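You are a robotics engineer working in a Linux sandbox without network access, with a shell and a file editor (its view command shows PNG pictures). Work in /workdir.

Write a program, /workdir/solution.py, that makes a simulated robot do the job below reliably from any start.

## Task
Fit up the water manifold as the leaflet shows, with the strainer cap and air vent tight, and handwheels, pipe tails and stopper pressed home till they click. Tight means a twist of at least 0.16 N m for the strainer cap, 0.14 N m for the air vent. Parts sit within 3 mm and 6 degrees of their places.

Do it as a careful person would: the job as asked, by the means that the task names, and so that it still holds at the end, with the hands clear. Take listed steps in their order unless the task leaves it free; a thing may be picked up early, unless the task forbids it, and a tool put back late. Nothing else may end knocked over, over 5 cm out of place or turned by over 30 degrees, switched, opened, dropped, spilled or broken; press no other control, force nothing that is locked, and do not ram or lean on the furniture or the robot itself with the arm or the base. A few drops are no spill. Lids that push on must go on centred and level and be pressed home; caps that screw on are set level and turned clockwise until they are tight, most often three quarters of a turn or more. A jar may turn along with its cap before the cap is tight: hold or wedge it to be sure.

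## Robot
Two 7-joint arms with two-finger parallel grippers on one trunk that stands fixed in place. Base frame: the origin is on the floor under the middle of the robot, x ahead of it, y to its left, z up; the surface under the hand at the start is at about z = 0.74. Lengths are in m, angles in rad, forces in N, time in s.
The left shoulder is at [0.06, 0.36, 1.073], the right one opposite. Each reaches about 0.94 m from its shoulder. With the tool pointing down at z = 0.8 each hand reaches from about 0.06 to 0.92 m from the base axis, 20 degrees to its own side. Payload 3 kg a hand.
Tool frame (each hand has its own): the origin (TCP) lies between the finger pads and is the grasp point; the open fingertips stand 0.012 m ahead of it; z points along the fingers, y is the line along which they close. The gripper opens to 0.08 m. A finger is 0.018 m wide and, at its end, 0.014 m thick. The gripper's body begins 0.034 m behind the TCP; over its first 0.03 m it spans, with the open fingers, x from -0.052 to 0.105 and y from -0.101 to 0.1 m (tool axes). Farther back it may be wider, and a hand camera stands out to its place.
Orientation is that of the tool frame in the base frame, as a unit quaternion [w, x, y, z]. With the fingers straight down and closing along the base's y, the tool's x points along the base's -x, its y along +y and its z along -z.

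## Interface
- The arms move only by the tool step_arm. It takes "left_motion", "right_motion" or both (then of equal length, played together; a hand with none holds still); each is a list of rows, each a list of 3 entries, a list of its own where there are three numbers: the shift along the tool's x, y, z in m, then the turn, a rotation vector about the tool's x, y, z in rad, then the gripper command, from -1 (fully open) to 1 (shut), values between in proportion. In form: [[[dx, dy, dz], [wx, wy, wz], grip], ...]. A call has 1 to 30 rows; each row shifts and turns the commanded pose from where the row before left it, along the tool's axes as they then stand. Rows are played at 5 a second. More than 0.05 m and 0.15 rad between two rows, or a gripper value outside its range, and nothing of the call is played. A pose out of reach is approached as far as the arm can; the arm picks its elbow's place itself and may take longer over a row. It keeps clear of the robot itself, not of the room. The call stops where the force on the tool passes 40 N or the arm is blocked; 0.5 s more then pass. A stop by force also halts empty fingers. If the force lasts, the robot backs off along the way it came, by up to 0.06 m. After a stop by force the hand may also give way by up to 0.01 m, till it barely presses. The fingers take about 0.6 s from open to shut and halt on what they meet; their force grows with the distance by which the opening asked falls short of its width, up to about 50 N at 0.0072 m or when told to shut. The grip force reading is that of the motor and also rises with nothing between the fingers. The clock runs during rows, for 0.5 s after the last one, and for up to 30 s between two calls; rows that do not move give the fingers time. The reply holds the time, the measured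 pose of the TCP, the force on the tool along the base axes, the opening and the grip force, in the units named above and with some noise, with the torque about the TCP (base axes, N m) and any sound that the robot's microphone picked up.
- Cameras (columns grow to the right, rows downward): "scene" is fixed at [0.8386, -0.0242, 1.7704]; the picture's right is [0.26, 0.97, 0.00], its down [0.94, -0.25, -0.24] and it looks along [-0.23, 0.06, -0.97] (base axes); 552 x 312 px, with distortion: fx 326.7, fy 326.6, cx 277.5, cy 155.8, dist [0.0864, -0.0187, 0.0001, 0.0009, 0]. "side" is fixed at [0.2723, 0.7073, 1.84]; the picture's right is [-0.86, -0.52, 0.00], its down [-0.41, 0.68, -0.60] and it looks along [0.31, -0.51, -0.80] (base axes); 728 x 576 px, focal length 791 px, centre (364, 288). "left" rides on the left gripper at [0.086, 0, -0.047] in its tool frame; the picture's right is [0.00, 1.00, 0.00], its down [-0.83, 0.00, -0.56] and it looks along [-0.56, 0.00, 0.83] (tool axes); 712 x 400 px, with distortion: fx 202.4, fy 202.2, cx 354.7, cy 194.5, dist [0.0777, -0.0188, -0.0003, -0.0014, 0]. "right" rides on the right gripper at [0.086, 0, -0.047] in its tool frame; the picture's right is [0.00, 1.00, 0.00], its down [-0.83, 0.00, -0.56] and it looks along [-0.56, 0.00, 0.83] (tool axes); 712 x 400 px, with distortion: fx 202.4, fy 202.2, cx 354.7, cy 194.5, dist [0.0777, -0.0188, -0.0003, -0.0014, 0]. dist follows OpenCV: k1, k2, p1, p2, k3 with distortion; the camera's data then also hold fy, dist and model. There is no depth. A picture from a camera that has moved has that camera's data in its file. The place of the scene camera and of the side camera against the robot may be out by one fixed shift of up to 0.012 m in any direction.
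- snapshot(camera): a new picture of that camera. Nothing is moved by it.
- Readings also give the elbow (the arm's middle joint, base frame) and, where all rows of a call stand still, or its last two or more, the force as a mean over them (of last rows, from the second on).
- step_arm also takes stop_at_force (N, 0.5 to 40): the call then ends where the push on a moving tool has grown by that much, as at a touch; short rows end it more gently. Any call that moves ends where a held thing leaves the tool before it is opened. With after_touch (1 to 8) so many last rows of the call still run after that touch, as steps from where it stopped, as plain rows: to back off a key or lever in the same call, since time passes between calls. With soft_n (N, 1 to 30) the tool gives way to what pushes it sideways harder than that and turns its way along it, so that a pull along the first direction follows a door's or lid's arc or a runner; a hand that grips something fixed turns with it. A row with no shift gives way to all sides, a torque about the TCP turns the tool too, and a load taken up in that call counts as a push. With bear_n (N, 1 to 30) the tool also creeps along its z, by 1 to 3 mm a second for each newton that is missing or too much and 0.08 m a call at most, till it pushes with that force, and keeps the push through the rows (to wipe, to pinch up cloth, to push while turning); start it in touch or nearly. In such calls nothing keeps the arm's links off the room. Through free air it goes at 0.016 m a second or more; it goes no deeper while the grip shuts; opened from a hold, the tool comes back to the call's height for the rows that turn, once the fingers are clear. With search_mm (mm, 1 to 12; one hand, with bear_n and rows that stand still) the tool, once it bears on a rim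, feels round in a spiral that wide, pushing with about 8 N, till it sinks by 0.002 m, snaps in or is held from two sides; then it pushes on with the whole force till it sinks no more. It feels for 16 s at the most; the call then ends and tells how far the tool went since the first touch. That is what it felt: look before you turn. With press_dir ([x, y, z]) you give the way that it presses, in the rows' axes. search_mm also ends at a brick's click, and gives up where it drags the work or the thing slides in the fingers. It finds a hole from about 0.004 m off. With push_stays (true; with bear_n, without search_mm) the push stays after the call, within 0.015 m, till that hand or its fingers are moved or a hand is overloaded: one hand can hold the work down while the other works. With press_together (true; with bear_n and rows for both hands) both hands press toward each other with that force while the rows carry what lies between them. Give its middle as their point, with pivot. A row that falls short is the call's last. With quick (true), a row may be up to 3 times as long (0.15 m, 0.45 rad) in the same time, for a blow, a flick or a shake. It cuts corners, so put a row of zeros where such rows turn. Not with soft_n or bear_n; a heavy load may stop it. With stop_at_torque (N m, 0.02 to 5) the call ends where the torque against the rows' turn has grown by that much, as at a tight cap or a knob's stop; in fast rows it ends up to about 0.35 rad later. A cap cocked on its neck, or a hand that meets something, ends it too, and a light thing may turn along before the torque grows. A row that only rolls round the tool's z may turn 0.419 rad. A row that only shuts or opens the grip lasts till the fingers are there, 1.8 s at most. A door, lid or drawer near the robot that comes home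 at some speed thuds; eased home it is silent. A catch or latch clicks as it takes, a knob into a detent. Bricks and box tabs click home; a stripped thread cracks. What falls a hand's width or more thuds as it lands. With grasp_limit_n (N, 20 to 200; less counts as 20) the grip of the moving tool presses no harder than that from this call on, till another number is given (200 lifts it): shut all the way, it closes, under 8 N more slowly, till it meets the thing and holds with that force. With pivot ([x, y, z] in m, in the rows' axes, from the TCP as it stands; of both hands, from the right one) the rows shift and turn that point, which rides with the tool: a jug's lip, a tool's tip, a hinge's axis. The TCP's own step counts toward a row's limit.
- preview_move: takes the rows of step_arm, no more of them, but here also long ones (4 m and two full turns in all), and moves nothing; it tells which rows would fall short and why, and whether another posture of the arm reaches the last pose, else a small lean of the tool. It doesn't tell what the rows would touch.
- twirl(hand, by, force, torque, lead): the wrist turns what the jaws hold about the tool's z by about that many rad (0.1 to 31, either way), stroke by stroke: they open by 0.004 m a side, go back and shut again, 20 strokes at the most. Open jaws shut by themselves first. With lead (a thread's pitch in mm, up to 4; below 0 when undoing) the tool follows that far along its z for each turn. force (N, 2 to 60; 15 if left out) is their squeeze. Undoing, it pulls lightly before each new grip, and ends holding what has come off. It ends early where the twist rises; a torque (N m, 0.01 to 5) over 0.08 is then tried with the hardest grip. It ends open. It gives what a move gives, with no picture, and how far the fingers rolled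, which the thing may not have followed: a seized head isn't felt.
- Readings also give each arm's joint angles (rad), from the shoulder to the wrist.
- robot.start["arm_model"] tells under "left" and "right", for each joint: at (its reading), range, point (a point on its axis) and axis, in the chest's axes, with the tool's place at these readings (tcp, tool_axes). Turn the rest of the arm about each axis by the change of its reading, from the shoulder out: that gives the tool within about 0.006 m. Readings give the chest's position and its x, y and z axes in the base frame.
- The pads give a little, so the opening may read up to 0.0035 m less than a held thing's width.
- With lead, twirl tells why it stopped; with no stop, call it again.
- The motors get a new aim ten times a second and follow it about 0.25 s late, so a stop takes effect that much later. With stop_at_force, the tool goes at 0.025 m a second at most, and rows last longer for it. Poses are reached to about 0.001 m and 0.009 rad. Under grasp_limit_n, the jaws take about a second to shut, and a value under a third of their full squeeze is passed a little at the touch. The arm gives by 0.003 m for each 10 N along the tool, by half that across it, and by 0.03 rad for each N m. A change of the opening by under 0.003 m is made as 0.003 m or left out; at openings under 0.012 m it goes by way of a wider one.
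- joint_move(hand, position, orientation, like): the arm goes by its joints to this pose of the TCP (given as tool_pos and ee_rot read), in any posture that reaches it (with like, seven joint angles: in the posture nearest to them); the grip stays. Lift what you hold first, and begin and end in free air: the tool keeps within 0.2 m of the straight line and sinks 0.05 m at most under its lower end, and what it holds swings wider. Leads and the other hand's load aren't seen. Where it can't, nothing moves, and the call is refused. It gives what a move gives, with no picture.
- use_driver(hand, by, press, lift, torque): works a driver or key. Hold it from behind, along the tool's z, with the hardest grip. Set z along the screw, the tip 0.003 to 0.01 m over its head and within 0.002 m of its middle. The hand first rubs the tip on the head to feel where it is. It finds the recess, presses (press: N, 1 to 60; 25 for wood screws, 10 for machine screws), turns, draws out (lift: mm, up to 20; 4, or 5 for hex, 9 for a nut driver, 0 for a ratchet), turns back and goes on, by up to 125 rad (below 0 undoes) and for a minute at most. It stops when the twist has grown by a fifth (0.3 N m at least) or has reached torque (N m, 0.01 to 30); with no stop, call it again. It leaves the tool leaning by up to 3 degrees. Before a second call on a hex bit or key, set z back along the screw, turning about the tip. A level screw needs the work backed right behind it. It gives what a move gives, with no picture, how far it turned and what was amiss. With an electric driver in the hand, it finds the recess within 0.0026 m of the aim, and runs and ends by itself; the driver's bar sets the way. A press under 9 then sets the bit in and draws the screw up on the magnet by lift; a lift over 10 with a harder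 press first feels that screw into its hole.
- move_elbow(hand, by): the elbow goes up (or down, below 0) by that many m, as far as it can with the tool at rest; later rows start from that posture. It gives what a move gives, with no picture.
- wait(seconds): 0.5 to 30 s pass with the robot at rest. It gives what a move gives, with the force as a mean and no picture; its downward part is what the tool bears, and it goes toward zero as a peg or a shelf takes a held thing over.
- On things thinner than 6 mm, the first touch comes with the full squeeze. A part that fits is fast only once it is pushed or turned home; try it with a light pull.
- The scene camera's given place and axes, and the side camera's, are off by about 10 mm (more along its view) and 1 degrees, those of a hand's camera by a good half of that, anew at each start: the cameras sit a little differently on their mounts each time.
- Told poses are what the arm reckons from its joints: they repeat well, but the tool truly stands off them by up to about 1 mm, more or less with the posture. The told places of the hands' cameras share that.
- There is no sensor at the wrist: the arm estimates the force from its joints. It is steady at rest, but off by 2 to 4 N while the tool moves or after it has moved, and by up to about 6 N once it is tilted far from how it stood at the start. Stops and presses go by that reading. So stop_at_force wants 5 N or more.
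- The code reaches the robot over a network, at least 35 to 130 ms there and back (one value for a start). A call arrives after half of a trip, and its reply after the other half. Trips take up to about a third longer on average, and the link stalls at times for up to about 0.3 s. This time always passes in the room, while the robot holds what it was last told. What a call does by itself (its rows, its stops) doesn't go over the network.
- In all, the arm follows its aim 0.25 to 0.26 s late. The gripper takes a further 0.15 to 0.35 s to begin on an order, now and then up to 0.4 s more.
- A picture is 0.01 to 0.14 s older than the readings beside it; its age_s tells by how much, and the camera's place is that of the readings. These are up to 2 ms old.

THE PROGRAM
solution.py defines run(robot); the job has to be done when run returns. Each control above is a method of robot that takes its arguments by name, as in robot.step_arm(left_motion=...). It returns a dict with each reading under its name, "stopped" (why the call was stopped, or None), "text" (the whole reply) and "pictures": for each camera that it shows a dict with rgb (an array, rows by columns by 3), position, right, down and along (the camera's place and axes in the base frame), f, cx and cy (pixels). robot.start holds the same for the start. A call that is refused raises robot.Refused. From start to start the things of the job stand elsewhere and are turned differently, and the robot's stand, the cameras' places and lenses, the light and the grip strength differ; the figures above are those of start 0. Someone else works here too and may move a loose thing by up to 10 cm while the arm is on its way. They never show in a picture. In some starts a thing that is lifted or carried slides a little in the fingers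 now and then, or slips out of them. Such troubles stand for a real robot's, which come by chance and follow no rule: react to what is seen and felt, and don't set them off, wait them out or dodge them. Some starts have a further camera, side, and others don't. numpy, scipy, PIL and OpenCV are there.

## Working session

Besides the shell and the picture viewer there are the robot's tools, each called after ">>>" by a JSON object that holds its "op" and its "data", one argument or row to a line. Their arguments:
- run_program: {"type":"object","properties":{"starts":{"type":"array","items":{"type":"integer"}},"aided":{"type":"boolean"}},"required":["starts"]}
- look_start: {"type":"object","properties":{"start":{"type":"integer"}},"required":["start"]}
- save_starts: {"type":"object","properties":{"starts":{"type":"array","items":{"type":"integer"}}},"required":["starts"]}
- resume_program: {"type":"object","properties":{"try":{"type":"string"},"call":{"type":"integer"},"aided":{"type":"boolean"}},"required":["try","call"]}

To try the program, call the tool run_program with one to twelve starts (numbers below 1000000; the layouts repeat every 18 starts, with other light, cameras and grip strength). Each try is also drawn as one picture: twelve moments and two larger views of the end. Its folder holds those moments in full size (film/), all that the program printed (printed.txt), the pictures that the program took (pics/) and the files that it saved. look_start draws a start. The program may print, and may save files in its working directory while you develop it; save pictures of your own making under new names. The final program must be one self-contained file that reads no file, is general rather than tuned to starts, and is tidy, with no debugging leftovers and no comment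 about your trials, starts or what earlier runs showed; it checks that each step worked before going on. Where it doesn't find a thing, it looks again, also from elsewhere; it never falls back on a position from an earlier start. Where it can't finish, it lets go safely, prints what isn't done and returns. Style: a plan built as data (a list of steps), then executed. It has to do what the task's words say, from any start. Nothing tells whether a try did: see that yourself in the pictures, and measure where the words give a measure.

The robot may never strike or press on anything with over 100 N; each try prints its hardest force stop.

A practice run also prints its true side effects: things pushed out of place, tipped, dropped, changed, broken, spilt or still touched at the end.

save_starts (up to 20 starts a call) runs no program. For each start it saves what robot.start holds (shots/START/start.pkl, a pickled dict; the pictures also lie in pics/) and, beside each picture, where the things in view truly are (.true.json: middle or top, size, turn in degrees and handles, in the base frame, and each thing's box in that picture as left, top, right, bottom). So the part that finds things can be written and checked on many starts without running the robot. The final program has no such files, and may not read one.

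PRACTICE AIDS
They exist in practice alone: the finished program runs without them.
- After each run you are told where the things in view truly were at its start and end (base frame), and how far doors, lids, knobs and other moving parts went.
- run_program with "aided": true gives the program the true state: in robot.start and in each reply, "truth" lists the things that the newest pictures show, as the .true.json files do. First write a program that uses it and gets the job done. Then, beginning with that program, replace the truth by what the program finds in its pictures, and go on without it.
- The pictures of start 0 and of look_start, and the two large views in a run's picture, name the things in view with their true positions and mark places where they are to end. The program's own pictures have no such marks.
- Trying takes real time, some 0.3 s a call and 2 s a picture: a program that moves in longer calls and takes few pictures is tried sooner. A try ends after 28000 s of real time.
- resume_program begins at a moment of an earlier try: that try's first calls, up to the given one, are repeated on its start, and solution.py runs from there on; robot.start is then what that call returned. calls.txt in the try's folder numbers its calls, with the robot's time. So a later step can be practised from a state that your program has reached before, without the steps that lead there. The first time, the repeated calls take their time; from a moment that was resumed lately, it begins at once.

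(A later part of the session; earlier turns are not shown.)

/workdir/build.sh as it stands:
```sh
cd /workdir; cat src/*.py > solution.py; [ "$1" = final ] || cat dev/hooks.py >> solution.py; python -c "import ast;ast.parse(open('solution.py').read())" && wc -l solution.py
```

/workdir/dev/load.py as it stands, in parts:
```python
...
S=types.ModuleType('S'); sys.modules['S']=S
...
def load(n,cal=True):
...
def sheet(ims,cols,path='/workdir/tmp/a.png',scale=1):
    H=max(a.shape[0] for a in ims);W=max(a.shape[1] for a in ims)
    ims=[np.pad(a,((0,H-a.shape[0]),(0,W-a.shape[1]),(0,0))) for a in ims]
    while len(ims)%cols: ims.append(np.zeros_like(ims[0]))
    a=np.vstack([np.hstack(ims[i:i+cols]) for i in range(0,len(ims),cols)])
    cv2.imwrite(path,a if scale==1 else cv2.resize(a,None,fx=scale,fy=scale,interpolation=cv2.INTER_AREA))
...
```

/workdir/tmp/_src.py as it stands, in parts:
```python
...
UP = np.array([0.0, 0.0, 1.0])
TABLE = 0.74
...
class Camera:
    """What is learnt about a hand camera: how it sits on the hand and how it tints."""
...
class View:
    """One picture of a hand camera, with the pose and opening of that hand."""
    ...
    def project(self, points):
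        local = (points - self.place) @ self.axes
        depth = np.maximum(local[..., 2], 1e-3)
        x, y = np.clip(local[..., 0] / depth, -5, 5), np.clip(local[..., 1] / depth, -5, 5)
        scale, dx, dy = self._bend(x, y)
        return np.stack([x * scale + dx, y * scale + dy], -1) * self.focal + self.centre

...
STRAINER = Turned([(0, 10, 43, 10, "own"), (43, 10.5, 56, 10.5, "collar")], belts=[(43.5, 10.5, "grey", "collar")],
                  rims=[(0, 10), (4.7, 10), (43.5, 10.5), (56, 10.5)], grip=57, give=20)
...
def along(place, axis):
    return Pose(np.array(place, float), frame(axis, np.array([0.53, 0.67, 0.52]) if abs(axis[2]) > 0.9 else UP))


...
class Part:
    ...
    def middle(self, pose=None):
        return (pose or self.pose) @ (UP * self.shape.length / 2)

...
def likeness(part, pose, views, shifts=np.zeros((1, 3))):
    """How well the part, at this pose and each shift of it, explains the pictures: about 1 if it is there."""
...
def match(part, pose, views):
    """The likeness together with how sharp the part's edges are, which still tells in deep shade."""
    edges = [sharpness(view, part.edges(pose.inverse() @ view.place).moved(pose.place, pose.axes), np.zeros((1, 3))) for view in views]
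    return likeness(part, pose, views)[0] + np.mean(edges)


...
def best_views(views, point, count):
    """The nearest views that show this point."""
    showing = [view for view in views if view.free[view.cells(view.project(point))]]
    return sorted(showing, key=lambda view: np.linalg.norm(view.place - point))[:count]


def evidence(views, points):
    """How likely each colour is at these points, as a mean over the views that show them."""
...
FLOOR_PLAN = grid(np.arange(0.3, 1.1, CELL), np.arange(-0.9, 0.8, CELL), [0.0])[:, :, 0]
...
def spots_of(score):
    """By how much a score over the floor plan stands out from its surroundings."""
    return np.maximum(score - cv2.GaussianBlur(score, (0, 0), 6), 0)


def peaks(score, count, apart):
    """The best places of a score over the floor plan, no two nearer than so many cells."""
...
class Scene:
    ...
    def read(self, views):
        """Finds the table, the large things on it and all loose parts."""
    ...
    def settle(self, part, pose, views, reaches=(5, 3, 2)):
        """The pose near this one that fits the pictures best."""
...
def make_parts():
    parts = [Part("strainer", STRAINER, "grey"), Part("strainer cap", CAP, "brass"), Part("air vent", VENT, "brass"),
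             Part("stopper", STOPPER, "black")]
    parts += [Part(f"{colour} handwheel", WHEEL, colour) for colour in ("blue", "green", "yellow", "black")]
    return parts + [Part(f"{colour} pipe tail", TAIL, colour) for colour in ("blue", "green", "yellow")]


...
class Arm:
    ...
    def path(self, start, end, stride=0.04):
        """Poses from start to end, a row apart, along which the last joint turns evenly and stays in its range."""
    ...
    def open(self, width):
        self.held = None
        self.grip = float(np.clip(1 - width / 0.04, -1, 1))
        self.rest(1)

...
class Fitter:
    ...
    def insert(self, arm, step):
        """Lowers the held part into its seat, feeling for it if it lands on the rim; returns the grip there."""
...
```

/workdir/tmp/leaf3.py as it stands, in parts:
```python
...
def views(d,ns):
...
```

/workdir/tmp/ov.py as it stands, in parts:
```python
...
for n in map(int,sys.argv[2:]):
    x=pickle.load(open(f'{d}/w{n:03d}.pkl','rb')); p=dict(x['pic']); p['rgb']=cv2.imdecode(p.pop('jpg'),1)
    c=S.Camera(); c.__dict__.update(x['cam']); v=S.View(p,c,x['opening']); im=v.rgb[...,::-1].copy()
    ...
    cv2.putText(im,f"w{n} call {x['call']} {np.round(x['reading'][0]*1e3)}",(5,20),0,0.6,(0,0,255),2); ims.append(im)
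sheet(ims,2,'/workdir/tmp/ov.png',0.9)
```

```bash
cd /workdir; W=260 bash dev/lg.sh 39 155 "." 32; cat src/e_scene.py
```

```text
[36|63] survey 
[36|63] survey -> manifold [710.06 -54.77 740. ] strainer [771.0, 314.0, 777.0]; strainer cap [771.0, 244.0, 763.0]; air vent [869.0, 143.0, 754.0]; stopper [653.0, -414.0, 760.0]; blue handwheel [611.0, 192.0, 762.0]; green handwheel [696.0, 309.0, 762.0]; ye
[36|63] fit ==================== strainer
[41|104] confirm -> w14 True [771.41 313.74 748.24] 
[41|104] take left strainer [771.4 313.7 805.2] yaw -0 tilt 0.0 cost 1.1 w 21/37
[44|114] . left {'saf': 9} [770.4 314.5 804.9] F [-1.5, -4.2, 1.1] o 0.0371 []
[47|120] . left {} [745.6 66.3 900.3] F [-0.1, -2.5, 1.1] o 0.0 ['row 11: the held thing left the tool; the commanded pose is now the measured one']
Setback: the strainer is no longer between the fingers; trying again.
[47|120] survey 
[109|278] survey -> manifold [709.66 -54.58 740. ] strainer None; strainer cap [771.0, 244.0, 763.0]; air vent [869.0, 143.0, 754.0]; stopper [653.0, -414.0, 759.0]; blue handwheel [611.0, 192.0, 762.0]; green handwheel [696.0, 309.0, 761.0]; yellow handwheel 
[109|278] fit ==================== strainer
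[109|278] regrip 
[114|319] mm -> w39 0.71 [711.26 -54.48] yaw -90.55
[118|329] mm -> w41 0.79 [711.26 -54.9 ] yaw -90.60
[118|329] see_in_seat -> w41 NOT SEEN
Setback: the strainer is nowhere to be seen; trying again.
[118|329] survey 
[180|487] survey -> manifold [709.8 -54.65 740. ] strainer None; strainer cap [771.0, 244.0, 763.0]; air vent [870.0, 143.0, 753.0]; stopper [653.0, -414.0, 759.0]; blue handwheel [611.0, 192.0, 762.0]; green handwheel [696.0, 309.0, 762.0]; yellow handwheel [
[180|487] fit ==================== strainer
[180|487] regrip 
[185|524] mm -> w66 0.70 [711.05 -54.6 ] yaw -90.57
[189|535] mm -> w68 0.78 [711.34 -55.04] yaw -90.58
[189|535] see_in_seat -> w68 NOT SEEN
Setback: the strainer is nowhere to be seen; trying again.
[189|535] survey 
[251|692] survey -> manifold [709.73 -54.6 740. ] strainer None; strainer cap [771.0, 244.0, 763.0]; air vent [869.0, 143.0, 753.0]; stopper [653.0, -414.0, 758.0]; blue handwheel [611.0, 192.0, 762.0]; green handwheel [696.0, 309.0, 762.0]; yellow handwheel [
[251|692] fit ==================== strainer
[251|692] regrip 
[256|729] mm -> w93 0.74 [711.29 -54.44] yaw -90.50
[260|740] mm -> w95 0.78 [711.09 -54.85] yaw -90.61
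[260|740] see_in_seat -> w95 NOT SEEN
Setback: the strainer is nowhere to be seen; trying again.


# ---------------------------------------------------------------- what is known about the table

FOUND = 0.58


def within(pose, half_x, half_y, points):
    local = pose.inverse() @ points
    return (abs(local[..., 0]) < half_x) & (abs(local[..., 1]) < half_y)


def heap(covered):
    """Points on a dome over the cloth that covers these cells of the floor plan."""
    outline = np.zeros(covered.shape, np.uint8)
    cells = cv2.findNonZero(cv2.morphologyEx(np.uint8(covered), cv2.MORPH_OPEN, np.ones((7, 7), np.uint8)))
    if cells is not None:
        middle = cells[np.linalg.norm(cells - np.median(cells, 0), axis=-1).argmin()]
        cv2.fillConvexPoly(outline, cv2.convexHull(cells[np.linalg.norm(cells - middle, axis=-1) < 0.25 / CELL]), 1)
    top = np.minimum(2 * CELL * cv2.distanceTransform(outline, cv2.DIST_L2, 5), 0.15)[::2, ::2]
    return np.vstack([FLOOR_PLAN[::2, ::2][(top > height) & (top < height + 0.03)] + (TABLE + height) * UP
                      for height in np.arange(0.004, 0.15, 0.012)])


class Scene:
    def __init__(self, parts):
        self.parts = parts
        self.manifold = self.leaflet = None
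        self.boards = []
        self.table = np.zeros(FLOOR_PLAN.shape[:2], np.uint8)
        self.cups = self.cloth = np.zeros((0, 3))

    def read(self, views):
        """Finds the table, the large things on it and all loose parts."""
        self.move_manifold(find_manifold(views))
        self.boards, self.leaflet = find_boards(views), find_leaflet(views)
        seen = evidence(views, FLOOR_PLAN + TABLE * UP)
        bare = cv2.morphologyEx(np.uint8(seen["wood"] + seen["board"] > 0.7), cv2.MORPH_OPEN, np.ones((5, 5), np.uint8))
        _, labels = cv2.connectedComponents(cv2.dilate(bare, np.ones((3, 3), np.uint8)))
        largest = bare & (labels == np.bincount(labels[bare > 0]).argmax())
        cv2.fillConvexPoly(self.table, cv2.convexHull(cv2.findNonZero(largest)), 1)
        self.cloth = heap(seen["red"] > 0.5)
        self.find(self.loose(), views)
        self.place_cups()

    def move_manifold(self, seen):
        """Takes the manifold's new place, level on the table, and moves what is fitted to it along."""
        new = Pose(seen.place * [1, 1, 0] + TABLE * UP, frame(UP, seen.axes[:, 0]))
        for part in self.parts:
            if part.fitted:
                part.pose = new @ self.manifold.inverse() @ part.pose
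        self.manifold = new

    def place_cups(self):
        """The cups are on the board that the tails stand on; their feet tell which way round it lies."""
        feet = [part.pose.place for part in self.loose() if part.shape is TAIL and part.pose and part.pose.axis[2] > 0.9]
        known = np.array(feet + list(self.cups))
        ways = [board @ Pose(np.zeros(3), turn(UP * k * math.pi / 2)) @ CUPS for board in self.boards for k in range(4)]
        if len(known) and ways:
            self.cups = max(ways, key=lambda cups: np.exp(-np.linalg.norm(known[:, None] - cups, axis=2).min(1) / 0.02).sum())

    def obstacles(self, without=None, dent=0.0):
        """Points on everything that stands up from the table; the cloth may be dented by so much."""
        sheet = grid(np.linspace(0, 1, 66), np.linspace(0, 1, 54)).reshape(-1, 2) @ (LEAFLET[[3, 1]] - LEAFLET[0]) + LEAFLET[0]
        clouds = [self.manifold @ MANIFOLD_SKIN, self.leaflet @ sheet, self.cloth - dent * UP] + [cup + CUP.skin for cup in self.cups]
        return np.vstack(clouds + [part.pose @ part.shape.skin for part in self.parts if part.pose and part is not without])

    def free_spots(self):
        """Spots of flat table or board, well inside the table, and how much room there is round each."""
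        blocked = cv2.erode(self.table, np.ones((13, 13), np.uint8))
        columns, rows = np.clip(plan_cells(self.obstacles()), 0, np.array(blocked.shape[::-1]) - 1).T
        blocked[rows, columns] = 0
        blocked[within(self.manifold, *PLATE[0, :2] - 0.02, FLOOR_PLAN)] = 0
        room = cv2.distanceTransform(blocked, cv2.DIST_L2, 5) * CELL
        raised = np.uint8(self.ground(FLOOR_PLAN) > TABLE)
        flat = cv2.distanceTransform(1 - cv2.morphologyEx(raised, cv2.MORPH_GRADIENT, np.ones((3, 3), np.uint8)), cv2.DIST_L2, 5) * CELL
        good, room = ((flat > 0.024) & (room > 0.03))[::3, ::3], np.minimum(room, 1.5 * flat)
        spots = FLOOR_PLAN[::3, ::3][good]
        return spots + self.ground(spots)[:, None] * UP, room[::3, ::3][good]

    def loose(self):
        return [part for part in self.parts if not part.fitted]

    def ground(self, points, margin=0.0):
        """The height of whatever flat thing lies under these points, or within the margin beside them."""
        raised = within(self.manifold, *PLATE[0, :2] + margin, points)
        for board in self.boards:
            raised |= within(board, BOARD_SIDE / 2 + margin, BOARD_SIDE / 2 + margin, points)
        return np.where(raised, BOARD_TOP, TABLE)

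    def rest_poses(self, shape, spot):
        """The ways in which a shape can rest with its middle over this spot."""
        axes = [UP] if shape is TAIL else [UP, -UP]
        for rise in shape.lying:
            axes += [level(angle) * math.cos(rise) + UP * math.sin(rise) for angle in np.arange(8 if shape is TAIL else 16) * math.pi / 8]
        return [along((spot - axis * shape.length / 2) * [1, 1, 0] + UP * (self.ground(spot) + shape.lowest(axis[2])), axis) for axis in axes]

    def settle(self, part, pose, views, reaches=(5, 3, 2)):
        """The pose near this one that fits the pictures best."""
        if abs(pose.axis[2]) < 0.97:
            pivot = UP * part.shape.length / 2
            return Pose(*refine(views, part.probes, pose.place, pose.axes, freedom((5, 5, 3), (6, 6, 15)), reaches, pivot))
        pivot = UP * part.shape.length * (pose.axis[2] < 0)
        for steps in (reaches[:-1], reaches[-2:]):
            pose = pose.shifted(UP * (self.ground(pose @ pivot) - (pose @ pivot)[2]))
            pose = Pose(*refine(views, part.probes, pose.place, pose.axes, freedom((5, 5, 0.2), (0, 0, 0)), steps, pivot))
        return pose

    @staticmethod
    def nudged(part, pose, views, swings=(0,)):
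        """The best of the poses within a centimetre of this one and swung by these degrees, with its likeness."""
        shifts, middle, options = grid(np.arange(-9, 10, 3) * MM, np.arange(-9, 10, 3) * MM, [0.0]).reshape(-1, 3), part.middle(pose), []
        for swing in np.radians(swings):
            swung = Pose(middle, turn(UP * swing)) @ pose.shifted(-middle)
            scores = likeness(part, swung, views, shifts)
            options.append((scores.max(), swung.shifted(shifts[scores.argmax()])))
        return max(options, key=lambda option: option[0])

    def candidates(self, part, views, layers, area):
        if part.shape is STRAINER:
            collar = cv2.dilate(cv2.GaussianBlur(layers[0]["white"], (0, 0), 1), np.ones((13, 13), np.uint8))
            mesh = spots_of(layers[0]["grey"])
            scores = [np.sqrt(spots_of(layers[2]["white"]) * spots_of(layers[1]["grey"])), mesh * collar, mesh]
        else:
            scores = [layers[0][part.colour], layers[2 if part.shape is TAIL else 1][part.colour]]
        seeds = []
        for score in scores:
            for strength, spot in peaks(cv2.GaussianBlur(score * area, (0, 0), 1.3), 4, 6):
                if strength > 0.2 and all(np.linalg.norm(spot - seed) > 9 * MM for seed in seeds):
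                    seeds.append(spot)
        rough = []
        for spot in seeds:
            near = best_views(views, spot + (TABLE + 0.02) * UP, 5)
            rough += [(*self.nudged(part, pose, near[:4]), near) for pose in self.rest_poses(part.shape, spot)]
        for _, pose, near in sorted(rough, key=lambda each: -each[0])[:8]:
            pose = self.settle(part, self.nudged(part, pose, near[:4], (0, -7, 7, -14, 14) if lying(pose) else (0,))[1], near)
            yield match(part, pose, near), part, pose

    def find(self, parts, views, area=True):
        """Looks for these parts anywhere on the table; the best matches take their places first."""
        layers = [evidence(views, FLOOR_PLAN + (TABLE + height) * UP) for height in (0.014, 0.026, 0.058)]
        taken = self.table * 0
        for cell in plan_cells(self.manifold @ MANIFOLD_SKIN):
            cv2.circle(taken, tuple(int(k) for k in cell), 1, 1, -1)
        area = area & (self.table > taken) & ~within(self.leaflet, -LEAFLET[0, 0], LEAFLET[0, 1], FLOOR_PLAN)
        options = [option for part in parts for option in self.candidates(part, views, layers, area)]
        before = {part: part.pose for part in parts}
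        for part in parts:
            part.pose = None
        for score, part, pose in sorted(options, key=lambda each: -each[0]):
            if score > FOUND and part.pose is None and all(
                    other.pose is None or np.linalg.norm(other.middle() - part.middle(pose)) > 14 * MM for other in self.parts):
                reversed_ends = part.unsure and before[part] and before[part].axis @ pose.axis < -0.5
                part.pose = part.upended(pose) if reversed_ends else pose


def make_parts():
    parts = [Part("strainer", STRAINER, "grey"), Part("strainer cap", CAP, "brass"), Part("air vent", VENT, "brass"),
             Part("stopper", STOPPER, "black")]
    parts += [Part(f"{colour} handwheel", WHEEL, colour) for colour in ("blue", "green", "yellow", "black")]
    return parts + [Part(f"{colour} pipe tail", TAIL, colour) for colour in ("blue", "green", "yellow")]
```

```bash
cd /workdir; python - <<'EOF'
import sys; sys.path.insert(0,'dev')
from load import *
d='runs/039_start155'; ims=[]
P=np.array([0.753,0.131,0.758])
for n in range(15,39):
    x=pickle.load(open(f'{d}/w{n:03d}.pkl','rb')); p=dict(x['pic']); p['rgb']=cv2.imdecode(p.pop('jpg'),1)
    c=S.Camera(); c.__dict__.update(x['cam']); v=S.View(p,c,x['opening']); im=v.rgb[...,::-1].copy()
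    u=v.project(P[None])[0]
    if np.all(np.isfinite(u)) and 30<u[0]<680 and 30<u[1]<340:
        a,b=int(u[0]),int(u[1]); pad=cv2.copyMakeBorder(im,60,60,60,60,0)
        t=cv2.resize(pad[b+15:b+105,a+15:a+105],None,fx=3.4,fy=3.4,interpolation=cv2.INTER_CUBIC)
        cv2.putText(t,f'w{n}',(5,20),0,0.6,(0,0,255),2); ims.append(t)
print(len(ims)); sheet(ims[:12],4,'/workdir/tmp/ov.png',1.0)
EOF
grep -n "STRAINER" src/*.py | head; sed -n '/^def likeness/,/^def slid_hold/p' src/d_things.py | head -80
```

```text
12
src/d_things.py:10:STRAINER = Turned([(0, 10, 43, 10, "own"), (43, 10.5, 56, 10.5, "collar")], belts=[(43.5, 10.5, "grey", "collar")],
src/e_scene.py:120:        if part.shape is STRAINER:
src/e_scene.py:158:    parts = [Part("strainer", STRAINER, "grey"), Part("strainer cap", CAP, "brass"), Part("air vent", VENT, "brass"),
def likeness(part, pose, views, shifts=np.zeros((1, 3))):
    """How well the part, at this pose and each shift of it, explains the pictures: about 1 if it is there."""
    outline, marks = np.zeros((2, 2, len(shifts)))
    for view in views:
        eye = pose.inverse() @ view.place
        weight = (0.2 / max(np.linalg.norm(eye), 0.15)) ** 2
        outline += weight * agreement(view, part.shape.silhouette(eye, part.colour).moved(pose.place, pose.axes), shifts)
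        marks += weight * agreement(view, part.shape.markings(eye).moved(pose.place, pose.axes), shifts)
    return outline[0] / (outline[1] + 4) + 0.2 * (2 * marks[0] - marks[1]) / (marks[1] + 4)


def match(part, pose, views):
    """The likeness together with how sharp the part's edges are, which still tells in deep shade."""
    edges = [sharpness(view, part.edges(pose.inverse() @ view.place).moved(pose.place, pose.axes), np.zeros((1, 3))) for view in views]
    return likeness(part, pose, views)[0] + np.mean(edges)


def slid_hold(part, hold, view):
```

View /workdir/tmp/ov.png

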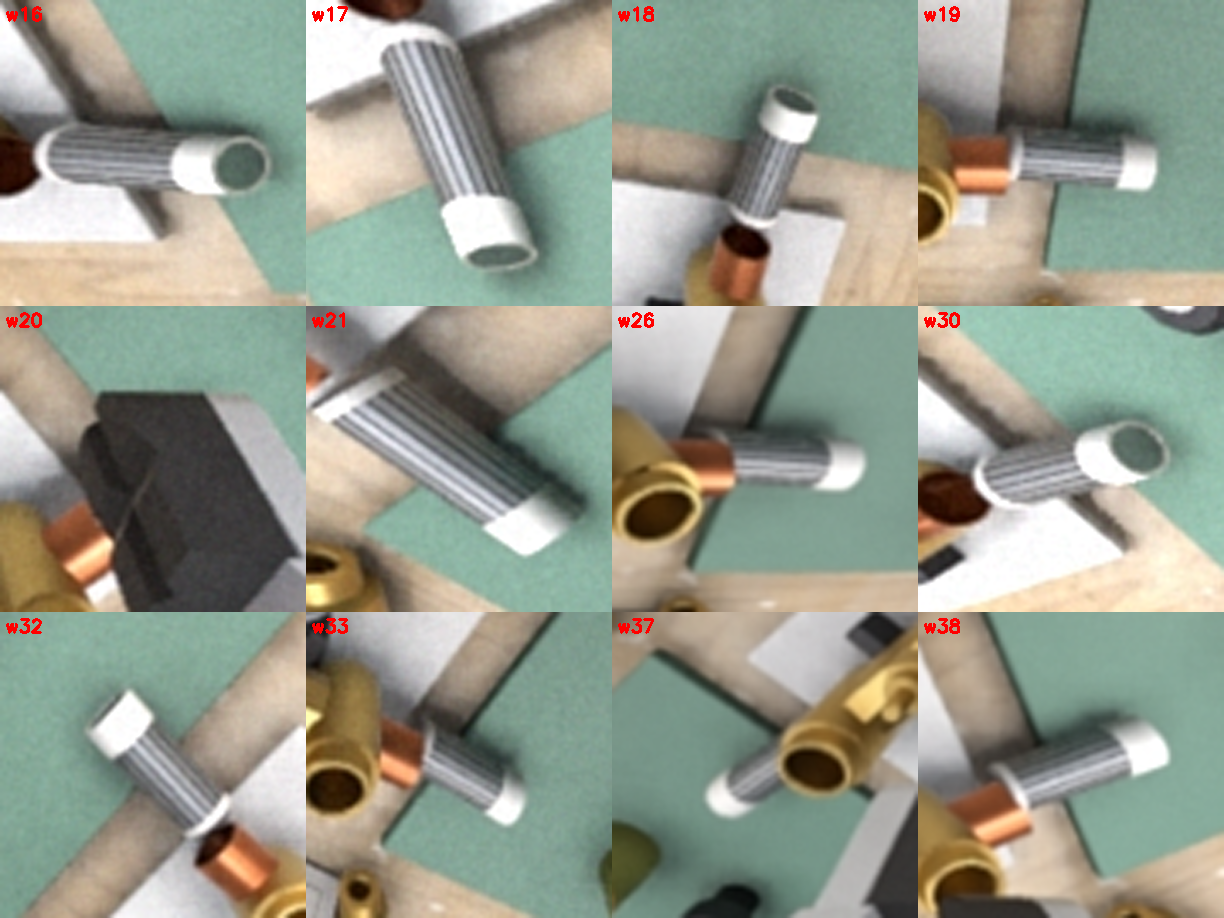

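```bash
cd /workdir; cat tmp/leaf3.py | head -20; cat dev/tdrops.py; sed -n '1,22p' src/d_things.py; sed -n '/^def spots_of/,/^def [a-z_]*(.*):$/p;/^def peaks/,/^$/p;/^def evidence/,/^$/p;/^def best_views/,/^$/p' src/*.py
```

```text
import sys; sys.path.insert(0,'dev')
from load import *
import math
def views(d,ns):
    rec=lambda n: pickle.load(open(f'{d}/w{n:03d}.pkl','rb'))
    last={}
    for n in range(14,40): x=rec(n); last[x['hand']]=x['cam']
    out=[]
    for n in ns:
        x=rec(n); p=dict(x['pic']); p['rgb']=cv2.imdecode(p.pop('jpg'),1)
        c=S.Camera(); c.__dict__.update(last[x['hand']]); out.append(S.View(p,c,x['opening']))
    return out
def overlay(v,L,shapes,k=1.0):
    im=cv2.resize(v.rgb[...,::-1].copy(),None,fx=k,fy=k,interpolation=cv2.INTER_CUBIC)
    for shape,col in shapes:
        C=L@shape
        for a,b in zip(C,np.roll(C,1,0)):
            P=a+np.linspace(0,1,40)[:,None]*(b-a)
            for u in v.project(P):
                if np.all(np.isfinite(u)) and abs(u).max()<2000: cv2.circle(im,tuple(np.round((u+0.5)*k-0.5).astype(int).tolist()),1,col,-1)
# every AFTERDROP survey of the drop runs: is the dropped part found where it truly was?
from load import *
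from S import *
import re
jobs=[]
for d in sorted(glob.glob('/workdir/runs/02[67]_start*')):
    r=os.path.basename(d).lstrip('0').replace('_start','s')
    for l in open(d+'/log.txt'):
        m=re.search(r'AFTERDROP (.*) w(\d+)-(\d+) truth \((\[.*?\]), (\d+)\) found (.*)',l)
        if m: jobs.append((r,m[1],int(m[2]),int(m[3]),np.array(eval(m[4])),int(m[5]),m[6]))
pat=sys.argv[2] if len(sys.argv)>2 else ''
for r,name,a,b,c,tilt,was in [j for j in jobs if re.search(pat,j[1])][int(sys.argv[1])::2]:
    vs=[W(r,n) for n in range(a,b)]; known=scene_of(vs[0]); sc=Scene(make_parts()); sc.manifold=known.manifold
    for p,q in zip(sc.parts,known.parts):
        if q.pose and q.pose.place[2]>0.76 and np.linalg.norm(q.pose.place[:2]-known.manifold.place[:2])<0.16 and within(known.manifold,0.15,0.06,q.pose.place): p.pose,p.fitted=q.pose,True
    p=next(p for p in sc.parts if p.name==name)
    sc.read(vs[:14]); k=1
    if not p.pose and len(vs)>14: sc.read(vs[14:]+vs[:14]); k=2
    e=p.pose and np.linalg.norm(p.middle()-c)*1e3
    if e is None or e>3 or k==2 or 'None' in was: print(r,name,a,c,tilt,'->',k,e and round(e,1),p.pose and round(tilt_of(p.pose.axis)),'was',was[:30],flush=True)
    else: print('.',end='',flush=True)


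# ---------------------------------------------------------------- the things of the job

WHEEL = Turned([(0, 10.6, 12.5, 10.6, "own"), (12.5, 14.5, 13.5, 16, "own"), (13.5, 16, 24.5, 16, "own"), (24.5, 16, 27.3, 13, "own")],
               marks=[(27.3, 7, "white")], rims=[(0, 10.6), (0, 4.2), (13.5, 15.3), (27.3, 13), (27.3, 7)], lying=(22,), grip=23, give=2.5)
TAIL = Turned([(0, 7.5, 100, 7.5, "own")], rims=[(0, 7.5), (100, 7.5)], grip=80, give=28)
STOPPER = Turned([(0, 6.2, 1.5, 7.4, "own"), (1.5, 7.4, 26.5, 7.4, "own"), (26.5, 10.9, 39, 10.9, "own"), (39, 10.9, 41, 9, "own")],
                 rims=[(0, 6.2), (26.5, 10.9), (41, 9)], lying=(8.2, 0), grip=37, give=9)
STRAINER = Turned([(0, 10, 43, 10, "own"), (43, 10.5, 56, 10.5, "collar")], belts=[(43.5, 10.5, "grey", "collar")],
                  rims=[(0, 10), (4.7, 10), (43.5, 10.5), (56, 10.5)], grip=57, give=20)
CAP = Turned([(0, 18.6, 29, 19, "own"), (29, 19, 31, 16, "own")], marks=[(0, 14.3, "bore")], rims=[(0, 18.6), (0, 14.3), (29, 19)], grip=20, give=3)
VENT = Turned([(0, 9.5, 12, 9.5, "own"), (12, 12, 14.5, 14, "own"), (14.5, 14, 45, 14, "own"), (45, 14, 48, 11, "own"),
               (48, 4.8, 56, 4.8, "red")], rims=[(0, 9.6), (1.2, 5.5), (14.2, 14), (56, 4.8)], grip=39, give=21)
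CUP = Turned([(0, 14, 16, 14, "board")])
OUTLET = Turned([(0, 12.5, 16, 12.5, "brass")])
BOARD_TOP = TABLE + 8 * MM
BOARD_SIDE = 0.24
CUPS = np.array([(0, -70, 8), (0, -5, 8), (0, 60, 8), (-80, 60, 8)]) * MM

# The manifold, in its own axes: x from the pot to the vent, y from the outlets to the bar, z from the table.
PLATE = np.array([(155, 85, 8), (-155, 85, 8), (-155, -85, 8), (155, -85, 8)]) * MM
def best_views(views, point, count):
    """The nearest views that show this point."""
    showing = [view for view in views if view.free[view.cells(view.project(point))]]
    return sorted(showing, key=lambda view: np.linalg.norm(view.place - point))[:count]

def evidence(views, points):
    """How likely each colour is at these points, as a mean over the views that show them."""
    total, count = np.zeros((len(COLOURS),) + points.shape[:-1], np.float32), np.full(points.shape[:-1], 0.02, np.float32)
    for view in views:
        cells = view.cells(view.project(points))
        weight = view.free[cells] * (0.25 / np.maximum(np.linalg.norm(points - view.place, axis=-1), 0.25)) ** 3
        total += view.shades[(slice(None),) + cells] * (weight / 255)
        count += weight
    return dict(zip(COLOURS, total / count))

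def spots_of(score):
    """By how much a score over the floor plan stands out from its surroundings."""
    return np.maximum(score - cv2.GaussianBlur(score, (0, 0), 6), 0)


def peaks(score, count, apart):
def peaks(score, count, apart):
    """The best places of a score over the floor plan, no two nearer than so many cells."""
    score, found = score.copy(), []
    for _ in range(count):
        _, best, _, (column, row) = cv2.minMaxLoc(score)
        found.append((best, FLOOR_PLAN[row, column]))
        cv2.circle(score, (column, row), apart, -9, -1)
    return found
```

```bash
cd /workdir; cp -r src tmp/src_041; bash build.sh >/dev/null; cat dev/load.py | head -30; cat > tmp/str1.py <<'EOF'
import sys; sys.path.insert(0,'dev'); sys.path.insert(0,'tmp')
from load import *
from leaf3 import views
from S import *
vs=views('runs/039_start155',range(15,39))
for use in (vs[:14], vs[14:]+vs[:14]):
    sc=Scene(make_parts()); orig=sc.candidates
    def cand(part,views,layers,area):
        for o in orig(part,views,layers,area):
            if part.shape is STRAINER: print('  ',round(o[0],2),np.round(part.middle(o[2])*1e3),np.round(o[2].axis,2))
            yield o
    sc.candidates=cand
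    sc.read(use); p=sc.parts[0]; print(p.pose and p.middle())
    T=along(np.array([0.753,0.103,0.758]),np.array([0,1.,0])); near=best_views(use,p.middle(T),5)
    T=sc.settle(p,T,near); print('truth',match(p,T,near),likeness(p,T,near),p.middle(T),T.axis)
    layers = [evidence(use, FLOOR_PLAN + (TABLE + height) * UP) for height in (0.014, 0.026, 0.058)]
    collar = cv2.dilate(cv2.GaussianBlur(layers[0]["white"], (0, 0), 1), np.ones((13, 13), np.uint8))
    mesh = spots_of(layers[0]["grey"])
    for s in [np.sqrt(spots_of(layers[2]["white"]) * spots_of(layers[1]["grey"])), mesh * collar, mesh]:
        s=cv2.GaussianBlur(s*(sc.table>0),(0,0),1.3)
        print([(round(a,2),np.round(b[:2]*1e3).tolist()) for a,b in peaks(s,6,6)], 'at', s[np.linalg.norm(FLOOR_PLAN[...,:2]-[0.753,0.131],axis=2)<0.02].max())
EOF
python tmp/str1.py 2>&1 | tail -40
```

```text
import glob,pickle,os,sys,types,time
import numpy as np
np.set_printoptions(precision=3,suppress=True,linewidth=200)
def source(): return ''.join(open(f).read() for f in sorted(glob.glob('/workdir/src/*.py')))
S=types.ModuleType('S'); sys.modules['S']=S
open('/workdir/tmp/_src.py','w').write(source())
exec(compile(source(),'/workdir/tmp/_src.py','exec'),S.__dict__)
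def folder(n): return glob.glob(f'/workdir/runs/00[78]_start{n}')[0]
def load(n,cal=True):
    cams={h:S.Camera() for h in S.HANDS}; d=folder(n)
    if cal:
        c=pickle.load(open(d+'/cal.pkl','rb'))
        for h in cams: cams[h].__dict__.update(c[h])
    vs=[]
    for f in sorted(glob.glob(d+'/v*.pkl')):
        h='left' if '_left' in os.path.basename(f) else 'right'
        v=S.View(pickle.load(open(f,'rb')),cams[h],0.08); v.name=os.path.basename(f)[1:-4]; v.hand=h; vs.append(v)
    if cal: S.balance([v for v in vs if 'sur' in v.name],cams.values())
    T=[]
    for t in pickle.load(open(d+'/truth.pkl','rb')):
        if not any(u['name']==t['name'] and np.linalg.norm(np.subtract(u['centre'],t['centre']))<0.012 for u in T): T.append(t)
    return cams,vs,T
import cv2
PAL=np.array([(120,170,220),(150,160,80),(255,255,255),(0,0,0),(130,130,130),(0,0,0),(0,0,0),(0,120,170),(90,0,90),(255,0,0),(0,220,0),(0,255,255),(0,0,255),(0,0,0),(0,0,0)],np.float32)
def classpic(v): return (np.einsum('chw,ck->hwk',v.shades/255.,PAL)*(0.6+0.4*v.free[...,None])+(1-v.free[...,None])*np.array([90,0,90])).astype(np.uint8)
def sheet(ims,cols,path='/workdir/tmp/a.png',scale=1):
    H=max(a.shape[0] for a in ims);W=max(a.shape[1] for a in ims)
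    ims=[np.pad(a,((0,H-a.shape[0]),(0,W-a.shape[1]),(0,0))) for a in ims]
    while len(ims)%cols: ims.append(np.zeros_like(ims[0]))
    a=np.vstack([np.hstack(ims[i:i+cols]) for i in range(0,len(ims),cols)])
   0.38 [747. 126. 753.] [ 0.5   0.86 -0.11]
   0.46 [744. 131. 761.] [ 0.5   0.86 -0.05]
   0.39 [746. 128. 756.] [ 0.49  0.87 -0.05]
   0.31 [709. 237. 776.] [0. 0. 1.]
   0.25 [ 648. -421.  759.] [-0.48 -0.88 -0.01]
   0.25 [ 591. -807.  753.] [ 0.3  -0.95  0.06]
   0.25 [ 656. -407.  757.] [0.38 0.89 0.23]
   0.24 [ 656. -403.  776.] [0. 0. 1.]
None
truth 0.541067213730009 [0.292] [0.754 0.131 0.759] [0.082 0.997 0.005]
[(0.41, [300.0, 456.0]), (0.35, [300.0, -124.0]), (0.34, [300.0, 376.0]), (0.33, [876.0, -268.0]), (0.31, [300.0, 120.0]), (0.31, [740.0, 140.0])] at 0.3079288
[(0.52, [724.0, -164.0]), (0.52, [728.0, 44.0]), (0.47, [740.0, 112.0]), (0.41, [736.0, 88.0]), (0.37, [732.0, -188.0]), (0.37, [748.0, 136.0])] at 0.45600852
[(0.65, [708.0, 236.0]), (0.63, [660.0, -404.0]), (0.54, [724.0, -164.0]), (0.52, [744.0, 128.0]), (0.52, [728.0, 44.0]), (0.47, [648.0, -428.0])] at 0.52497953
   0.36 [ 657. -404.  776.] [ 0.  0. -1.]
   0.39 [ 657. -402.  776.] [0. 0. 1.]
   0.39 [ 649. -423.  776.] [0. 0. 1.]
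   0.39 [747. 128. 755.] [ 0.48  0.88 -0.06]
   0.08 [756. 150. 776.] [ 0.  0. -1.]
   0.4 [ 652. -420.  751.] [-0.37 -0.92  0.1 ]
   0.49 [747. 130. 758.] [0.4  0.91 0.02]
   0.3 [ 650. -423.  776.] [ 0.  0. -1.]
None
truth 0.6114150509737926 [0.342] [0.754 0.131 0.759] [0.082 0.997 0.007]
[(0.39, [300.0, 456.0]), (0.34, [300.0, 116.0]), (0.32, [876.0, -264.0]), (0.3, [300.0, -120.0]), (0.27, [300.0, 376.0]), (0.27, [876.0, -164.0])] at 0.16590144
[(0.47, [720.0, -160.0]), (0.45, [740.0, 112.0]), (0.43, [724.0, 44.0]), (0.34, [736.0, 88.0]), (0.32, [748.0, 136.0]), (0.31, [732.0, -184.0])] at 0.42904505
[(0.61, [660.0, -404.0]), (0.59, [712.0, 240.0]), (0.49, [744.0, 124.0]), (0.49, [648.0, -428.0]), (0.48, [720.0, -160.0]), (0.46, [620.0, -584.0])] at 0.49464542
```

```bash
cd /workdir; sed -n '1,135p' src/b_view.py
```

```text
# ---------------------------------------------------------------- pictures

# Each colour is a few clusters: share, then middle and spread of
# (log red/green, log blue/green, log green) once the table's wood looks like WOOD.
WOOD = np.array([210.0, 180.0, 160.0], np.float32)
COLOURS = {
    "wood": [(0.45, 0.18, -0.16, 5.18, 0.025, 0.035, 0.13), (0.5, 0.14, -0.10, 5.24, 0.02, 0.03, 0.12),
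             (0.1, 0.18, -0.17, 4.75, 0.04, 0.05, 0.25)],
    "board": [(0.1, -0.19, -0.10, 4.55, 0.04, 0.035, 0.25), (0.9, -0.17, -0.08, 4.99, 0.035, 0.035, 0.17)],
    "white": [(0.8, 0.04, 0.03, 5.38, 0.025, 0.035, 0.15)],
    "pale": [(0.2, 0.04, 0.0, 5.05, 0.035, 0.05, 0.13)],
    "grey": [(0.1, -0.17, -0.11, 4.09, 0.05, 0.04, 0.18), (0.45, -0.11, -0.07, 4.37, 0.05, 0.035, 0.17)],
    "dun": [(0.08, 0.125, -0.10, 4.53, 0.035, 0.035, 0.13)],
    "black": [(0.3, -0.12, -0.06, 3.5, 0.07, 0.07, 0.26), (0.15, 0.01, 0.0, 3.7, 0.06, 0.05, 0.3),
              (0.6, 0.04, 0.04, 4.35, 0.04, 0.04, 0.27)],
    "brass": [(0.2, 0.0, -0.61, 4.37, 0.06, 0.10, 0.2), (0.08, 0.34, -0.79, 4.41, 0.05, 0.13, 0.21),
              (0.2, 0.27, -0.57, 4.74, 0.04, 0.07, 0.2), (0.38, 0.22, -0.48, 5.08, 0.04, 0.05, 0.21),
              (0.14, 0.09, -0.29, 5.46, 0.04, 0.12, 0.12)],
    "bore": [(0.3, 0.45, -0.8, 3.4, 0.12, 0.3, 0.3)],
    "blue": [(0.6, -0.48, 0.56, 4.29, 0.12, 0.08, 0.35), (0.4, -0.26, 0.44, 4.4, 0.09, 0.08, 0.4)],
    "green": [(0.5, -0.76, -0.60, 4.5, 0.11, 0.07, 0.35), (0.5, -0.57, -0.46, 4.85, 0.10, 0.07, 0.3)],
    "yellow": [(0.6, 0.29, -1.39, 4.8, 0.05, 0.18, 0.28), (0.3, 0.26, -1.04, 4.96, 0.04, 0.12, 0.3),
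               (0.15, 0.17, -0.75, 5.35, 0.05, 0.14, 0.16)],
    "red": [(0.6, 0.71, -0.54, 4.31, 0.12, 0.17, 0.46), (0.3, 0.8, -0.05, 3.9, 0.2, 0.1, 0.35)],
    "neutral": [],
    "collar": [],
}
# Edges, shade and highlights of the first colour pass for the second, which then counts this much.
KIN = {("yellow", "brass"): 0.75, ("yellow", "bore"): 0.7, ("brass", "yellow"): 0.3, ("black", "grey"): 0.55, ("white", "pale"): 1.0,
       ("grey", "black"): 1.0, ("grey", "dun"): 1.0, ("grey", "pale"): 1.0,
       ("collar", "white"): 1.0, ("collar", "pale"): 1.0, ("collar", "dun"): 1.0, ("collar", "black"): 0.5,
       ("neutral", "white"): 1.0, ("neutral", "pale"): 1.0, ("neutral", "black"): 1.0, ("neutral", "grey"): 1.0}
SHADE = {name: index for index, name in enumerate(COLOURS)}


class Camera:
    """What is learnt about a hand camera: how it sits on the hand and how it tints."""

    def __init__(self):
        self.told_place = np.array([0.086, 0.0, -0.047])
        self.told_axes = frame(np.array([-0.562, 0, 0.827]), np.array([0, 1.0, 0]))
        self.mount = np.zeros(6)
        self.tint = np.ones(3, np.float32)
        self.exposure = 1.0


class View:
    """One picture of a hand camera, with the pose and opening of that hand."""

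    def __init__(self, picture, camera, opening):
        self.camera, self.opening = camera, opening
        self.rgb = np.asarray(picture["rgb"])
        self.focal = np.array([picture["f"], picture.get("fy", picture["f"])])
        self.centre = np.array([picture["cx"], picture["cy"]])
        self.dist = picture.get("dist", [0.0] * 5)
        self.told_place = np.array(picture["position"], float)
        u, _, vt = np.linalg.svd(np.array([picture["right"], picture["down"], picture["along"]]).T)
        self.told_axes = u @ vt
        self.nearest = np.full(self.rgb.shape[:2], np.inf, np.float32)
        self.remount()

    def remount(self):
        self.place = self.told_place + self.told_axes @ self.camera.mount[:3]
        self.axes = self.told_axes @ turn(self.camera.mount[3:])
        self.tool_axes = self.told_axes @ self.camera.told_axes.T
        self.tool_place = self.told_place - self.tool_axes @ self.camera.told_place

    def _bend(self, x, y):
        k1, k2, p1, p2 = self.dist[:4]
        r2 = np.minimum(x * x + y * y, 4.2)
        return 1 + k1 * r2 + k2 * r2 * r2, 2 * p1 * x * y + p2 * (r2 + 2 * x * x), p1 * (r2 + 2 * y * y) + 2 * p2 * x * y

    def project(self, points):
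        local = (points - self.place) @ self.axes
        depth = np.maximum(local[..., 2], 1e-3)
        x, y = np.clip(local[..., 0] / depth, -5, 5), np.clip(local[..., 1] / depth, -5, 5)
        scale, dx, dy = self._bend(x, y)
        return np.stack([x * scale + dx, y * scale + dy], -1) * self.focal + self.centre

    def rays(self, pixels):
        """Directions in the camera's axes."""
        bent = (pixels - self.centre) / self.focal
        x, y = bent[..., 0], bent[..., 1]
        for _ in range(12):
            scale, dx, dy = self._bend(x, y)
            x, y = (bent[..., 0] - dx) / scale, (bent[..., 1] - dy) / scale
        return np.stack([x, y, np.ones_like(x)], -1)

    def table_colours(self):
        """The colours seen in the direction of the table."""
        spots = grid(np.arange(0.45, 0.85, 0.005), np.arange(-0.5, 0.5, 0.005), [TABLE])
        pixels = self.project(spots.reshape(-1, 3))
        return self.rgb[self.cells(pixels[self.free[self.cells(pixels)] > 0])].astype(np.float32)

    @cached_property
    def free(self):
        """1 where the picture shows the room and not the hand itself."""
        mask = np.zeros(self.rgb.shape[:2], np.uint8)
        mask[2:-2, 2:-2] = 1
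        hidden = finger_boxes(self.opening) + [((-0.02, y, -0.05), (0.022, y + 0.03, -0.032)) for y in np.arange(-0.12, 0.1, 0.03)]
        for low, high in hidden:
            corners = grid(*zip(np.subtract(low, 0.7 * MM), np.add(high, 0.7 * MM))).reshape(-1, 3)
            pixels = self.project(self.tool_place + corners @ self.tool_axes.T)
            cv2.fillConvexPoly(mask, cv2.convexHull(np.round(pixels).astype(np.int32)), 0)
        return mask

    @cached_property
    def shades(self):
        """For each pixel, how likely each colour is, from 0 to 255."""
        seen = self.table_colours()
        wood = seen[wood_like(seen / self.camera.tint)]
        if len(wood) > 600:
            self.camera.exposure = float(np.median(wood[:, 1]) / WOOD[1])
        smooth = cv2.GaussianBlur(self.rgb, (0, 0), 0.6).astype(np.float32)
        red, green, blue = cv2.split(np.log(smooth / (self.camera.tint * self.camera.exposure) + 8))
        warmth, coolness = red - green, blue - green
        burnt = smooth[..., 0] > 250
        likely = np.zeros((len(COLOURS),) + green.shape, np.float32)
        for name, clusters in COLOURS.items():
            for share, *numbers in clusters:
                traits = np.where(burnt, np.maximum(warmth, numbers[0]), warmth), coolness, green
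                apart = 1 + sum(((t - m) / s) ** 2 for t, m, s in zip(traits, numbers[:3], numbers[3:])) / 6
                likely[SHADE[name]] += share / math.prod(numbers[3:]) / (np.square(np.square(apart)) * np.sqrt(apart))
        likely *= 255 / (likely.sum(0) + 1e-3)
        shades = likely.copy()
        for (name, kin), share in KIN.items():
            shades[SHADE[name]] += share * likely[SHADE[kin]]
        return shades.astype(np.uint8)

    @cached_property
    def slopes(self):
        """How fast the colour changes from column to column, and from row to row."""
        smooth = np.log(cv2.GaussianBlur(self.rgb.astype(np.float32), (0, 0), 0.8) + 20)
```

```bash
cd /workdir; sed -n '/^class Turned/,/^def [a-z]/p' src/c_shapes.py | head -120; sed -n '/^def agreement/,/^$/p;/^def sharpness/,/^$/p' src/*.py
```

```text
class Turned:
    """A solid of revolution about z with its foot at the origin, given in mm.

    bands: (low, its radius, high, its radius, colour); "own" stands for the part's own colour.
    marks: rings on the end faces, as (height, radius, colour inside).
    belts: lines round the side where the colour changes, as (height, radius, colour below, colour above).
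    rims: sharp edges, as (height, radius).
    lying: the angles at which its axis rises when it lies on its side.
    grip, give: the heights at which it is held to be fitted, and to be handed to the other hand.
    """

    def __init__(self, bands, marks=(), belts=(), rims=(), lying=(0,), grip=0, give=0):
        self.grip, self.give, self.rims = grip * MM, give * MM, np.array(rims) * MM
        self.bands = np.array([band[:4] for band in bands]) * MM
        self.colours = [band[4] for band in bands]
        self.marks = [(height * MM, radius * MM, colour) for height, radius, colour in marks]
        self.belts = [(height * MM, radius * MM, below, above) for height, radius, below, above in belts]
        self.length = self.bands[-1, 2]
        self.radius = self.bands[:, [1, 3]].max()
        self.lying = [math.radians(rise) for rise in lying]
        self.skin = np.vstack([height * UP + radius * circle(radius, 4 * MM)
                               for low, r0, high, r1 in self.bands
                               for height, radius in np.linspace((low, r0), (high, r1), 2 + int((high - low) / (5 * MM)))])

    def radii(self, heights):
        return np.interp(heights, self.bands[:, [0, 2]].ravel(), self.bands[:, [1, 3]].ravel())

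    def lowest(self, rise):
        """How far the solid reaches under its foot's middle when its axis rises by this sine."""
        heights, radii = self.bands[:, [0, 2]], self.bands[:, [1, 3]]
        return np.max(radii * math.sqrt(max(0.0, 1 - rise * rise)) - heights * rise)

    def blocks(self, eye, points, share=9.0):
        """Whether the line from the eye to each point meets the solid within this share of the way."""
        low, r0, high, r1 = self.bands.T
        way = points - eye
        down = np.where(abs(way[:, 2:]) < 1e-9, 1e-9, way[:, 2:])
        enter, leave = np.sort([(low - eye[2]) / down, (high - eye[2]) / down], axis=0)
        slope = (r1 - r0) / (high - low)
        start, growth = r0 + slope * (eye[2] - low), slope * down
        a = np.sum(way[:, :2] ** 2, 1, keepdims=True) - growth ** 2
        b = (way[:, :2] @ eye[:2])[:, None] - start * growth
        c = eye[:2] @ eye[:2] - start ** 2
        leave = np.minimum(leave, share)
        nearest = np.clip(-b / np.maximum(a, 1e-12), enter, leave)
        return np.any([((a * t + 2 * b) * t + c < 0) & (enter < leave) for t in (enter, leave, nearest)], axis=(0, 2))

    def silhouette(self, eye, own):
        facing, far = unit(eye * [1, 1, 0] + [1e-9, 0, 0]), math.hypot(*eye[:2]) + 1e-9
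        rows = []
        for (low, r0, high, r1), colour in zip(self.bands, self.colours):
            shade = SHADE[own if colour == "own" else colour]
            for height, radius in ((low, r0), (high, r1)):
                radial = circle(radius, 3 * MM)
                rows.append((height * UP + radius * radial, np.cross(UP, radial), shade))
            slope = (r1 - r0) / (high - low)
            cosine = (r0 + slope * (eye[2] - low)) / far
            heights = np.arange(low + 1.5 * MM, high - MM, 3 * MM)[:, None]
            for side in (1, -1) if abs(cosine) < 1 else ():
                radial = cosine * facing + side * math.sqrt(1 - cosine ** 2) * np.cross(UP, facing)
                points = heights * UP + (r0 + slope * (heights - low)) * radial
                rows.append((points, np.tile(UP + slope * radial, (len(points), 1)), shade))
        points, tangents = (np.vstack([row[k] for row in rows]) for k in (0, 1))
        shades = np.concatenate([np.full(len(row[0]), row[2]) for row in rows])
        normals = unit(np.cross(tangents, points - eye))
        both = Probes(points, normals, shades) + Probes(points, -normals, shades)
        return both[~self.blocks(eye, both.points + 0.1 * MM * both.normals)]

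    def creases(self, eye):
        """Probes on the sharp rims that face the eye."""
        probes = sum((ring_probes(height * UP, radius, "white", eye) for height, radius in self.rims), NO_PROBES)
        return probes[~self.blocks(eye, probes.points, 0.985)]

    def markings(self, eye):
        probes = NO_PROBES
        for height, radius, colour in self.marks:
            if unit(eye - height * UP)[2] * (1 if height > 0 else -1) > 0.3:
                probes += ring_probes(height * UP, radius, colour, eye)
        for height, radius, below, above in self.belts:
            radial = circle(radius, 2.5 * MM)
            radial = radial[radial @ unit(eye - height * UP) > 0.7]
            for colour, outward in (below, UP), (above, -UP):
                probes += edge_probes(height * UP + radius * radial, np.cross(UP, radial), outward, colour, eye)
        return probes


def pixel_size(view, probes):
def agreement(view, probes, shifts):
    """For each shift of the probes: the sum of (their colour inside minus outside), and how many were in view."""
    if len(probes.points) == 0:
        return np.zeros((2, len(shifts)))
    pixels, across = pixel_size(view, probes)
    step = unit(across) * np.maximum(2.0, 1.6 * MM * np.linalg.norm(across, axis=1, keepdims=True))
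    middle = probes.points.mean(0)
    pixels = pixels + (view.project(middle + shifts) - view.project(middle))[:, None]
    inner, outer = view.cells(pixels - step), view.cells(pixels + step)
    seen = view.free[inner] & view.free[outer] & (np.linalg.norm(probes.points - view.place, axis=1) < view.nearest[inner] + 0.012)
    contrast = view.shades[(probes.shades,) + inner].astype(np.float32) - view.shades[(probes.shades,) + outer]
    return np.array([(contrast * seen).sum(1) / 255, seen.sum(1)])

def sharpness(view, probes, shifts):
    """For each shift of the probes: how much of them lies on edges of any colour, from 0 to 1."""
    across = unit(pixel_size(view, probes)[1])
    pixels = view.project(probes.points + shifts[:, None])
    sideways, downward = (sample(slope, pixels) for slope in view.slopes)
    over = np.linalg.norm(sideways * across[:, :1] + downward * across[:, 1:], axis=-1)
    beside = np.linalg.norm(sideways * across[:, 1:] - downward * across[:, :1], axis=-1)
    seen = view.free[view.cells(pixels)]
    return np.sum(seen * np.maximum(over - 1.5 * beside, 0) / (over + 0.06), axis=1) / (seen.sum(1) + 15.0)
```

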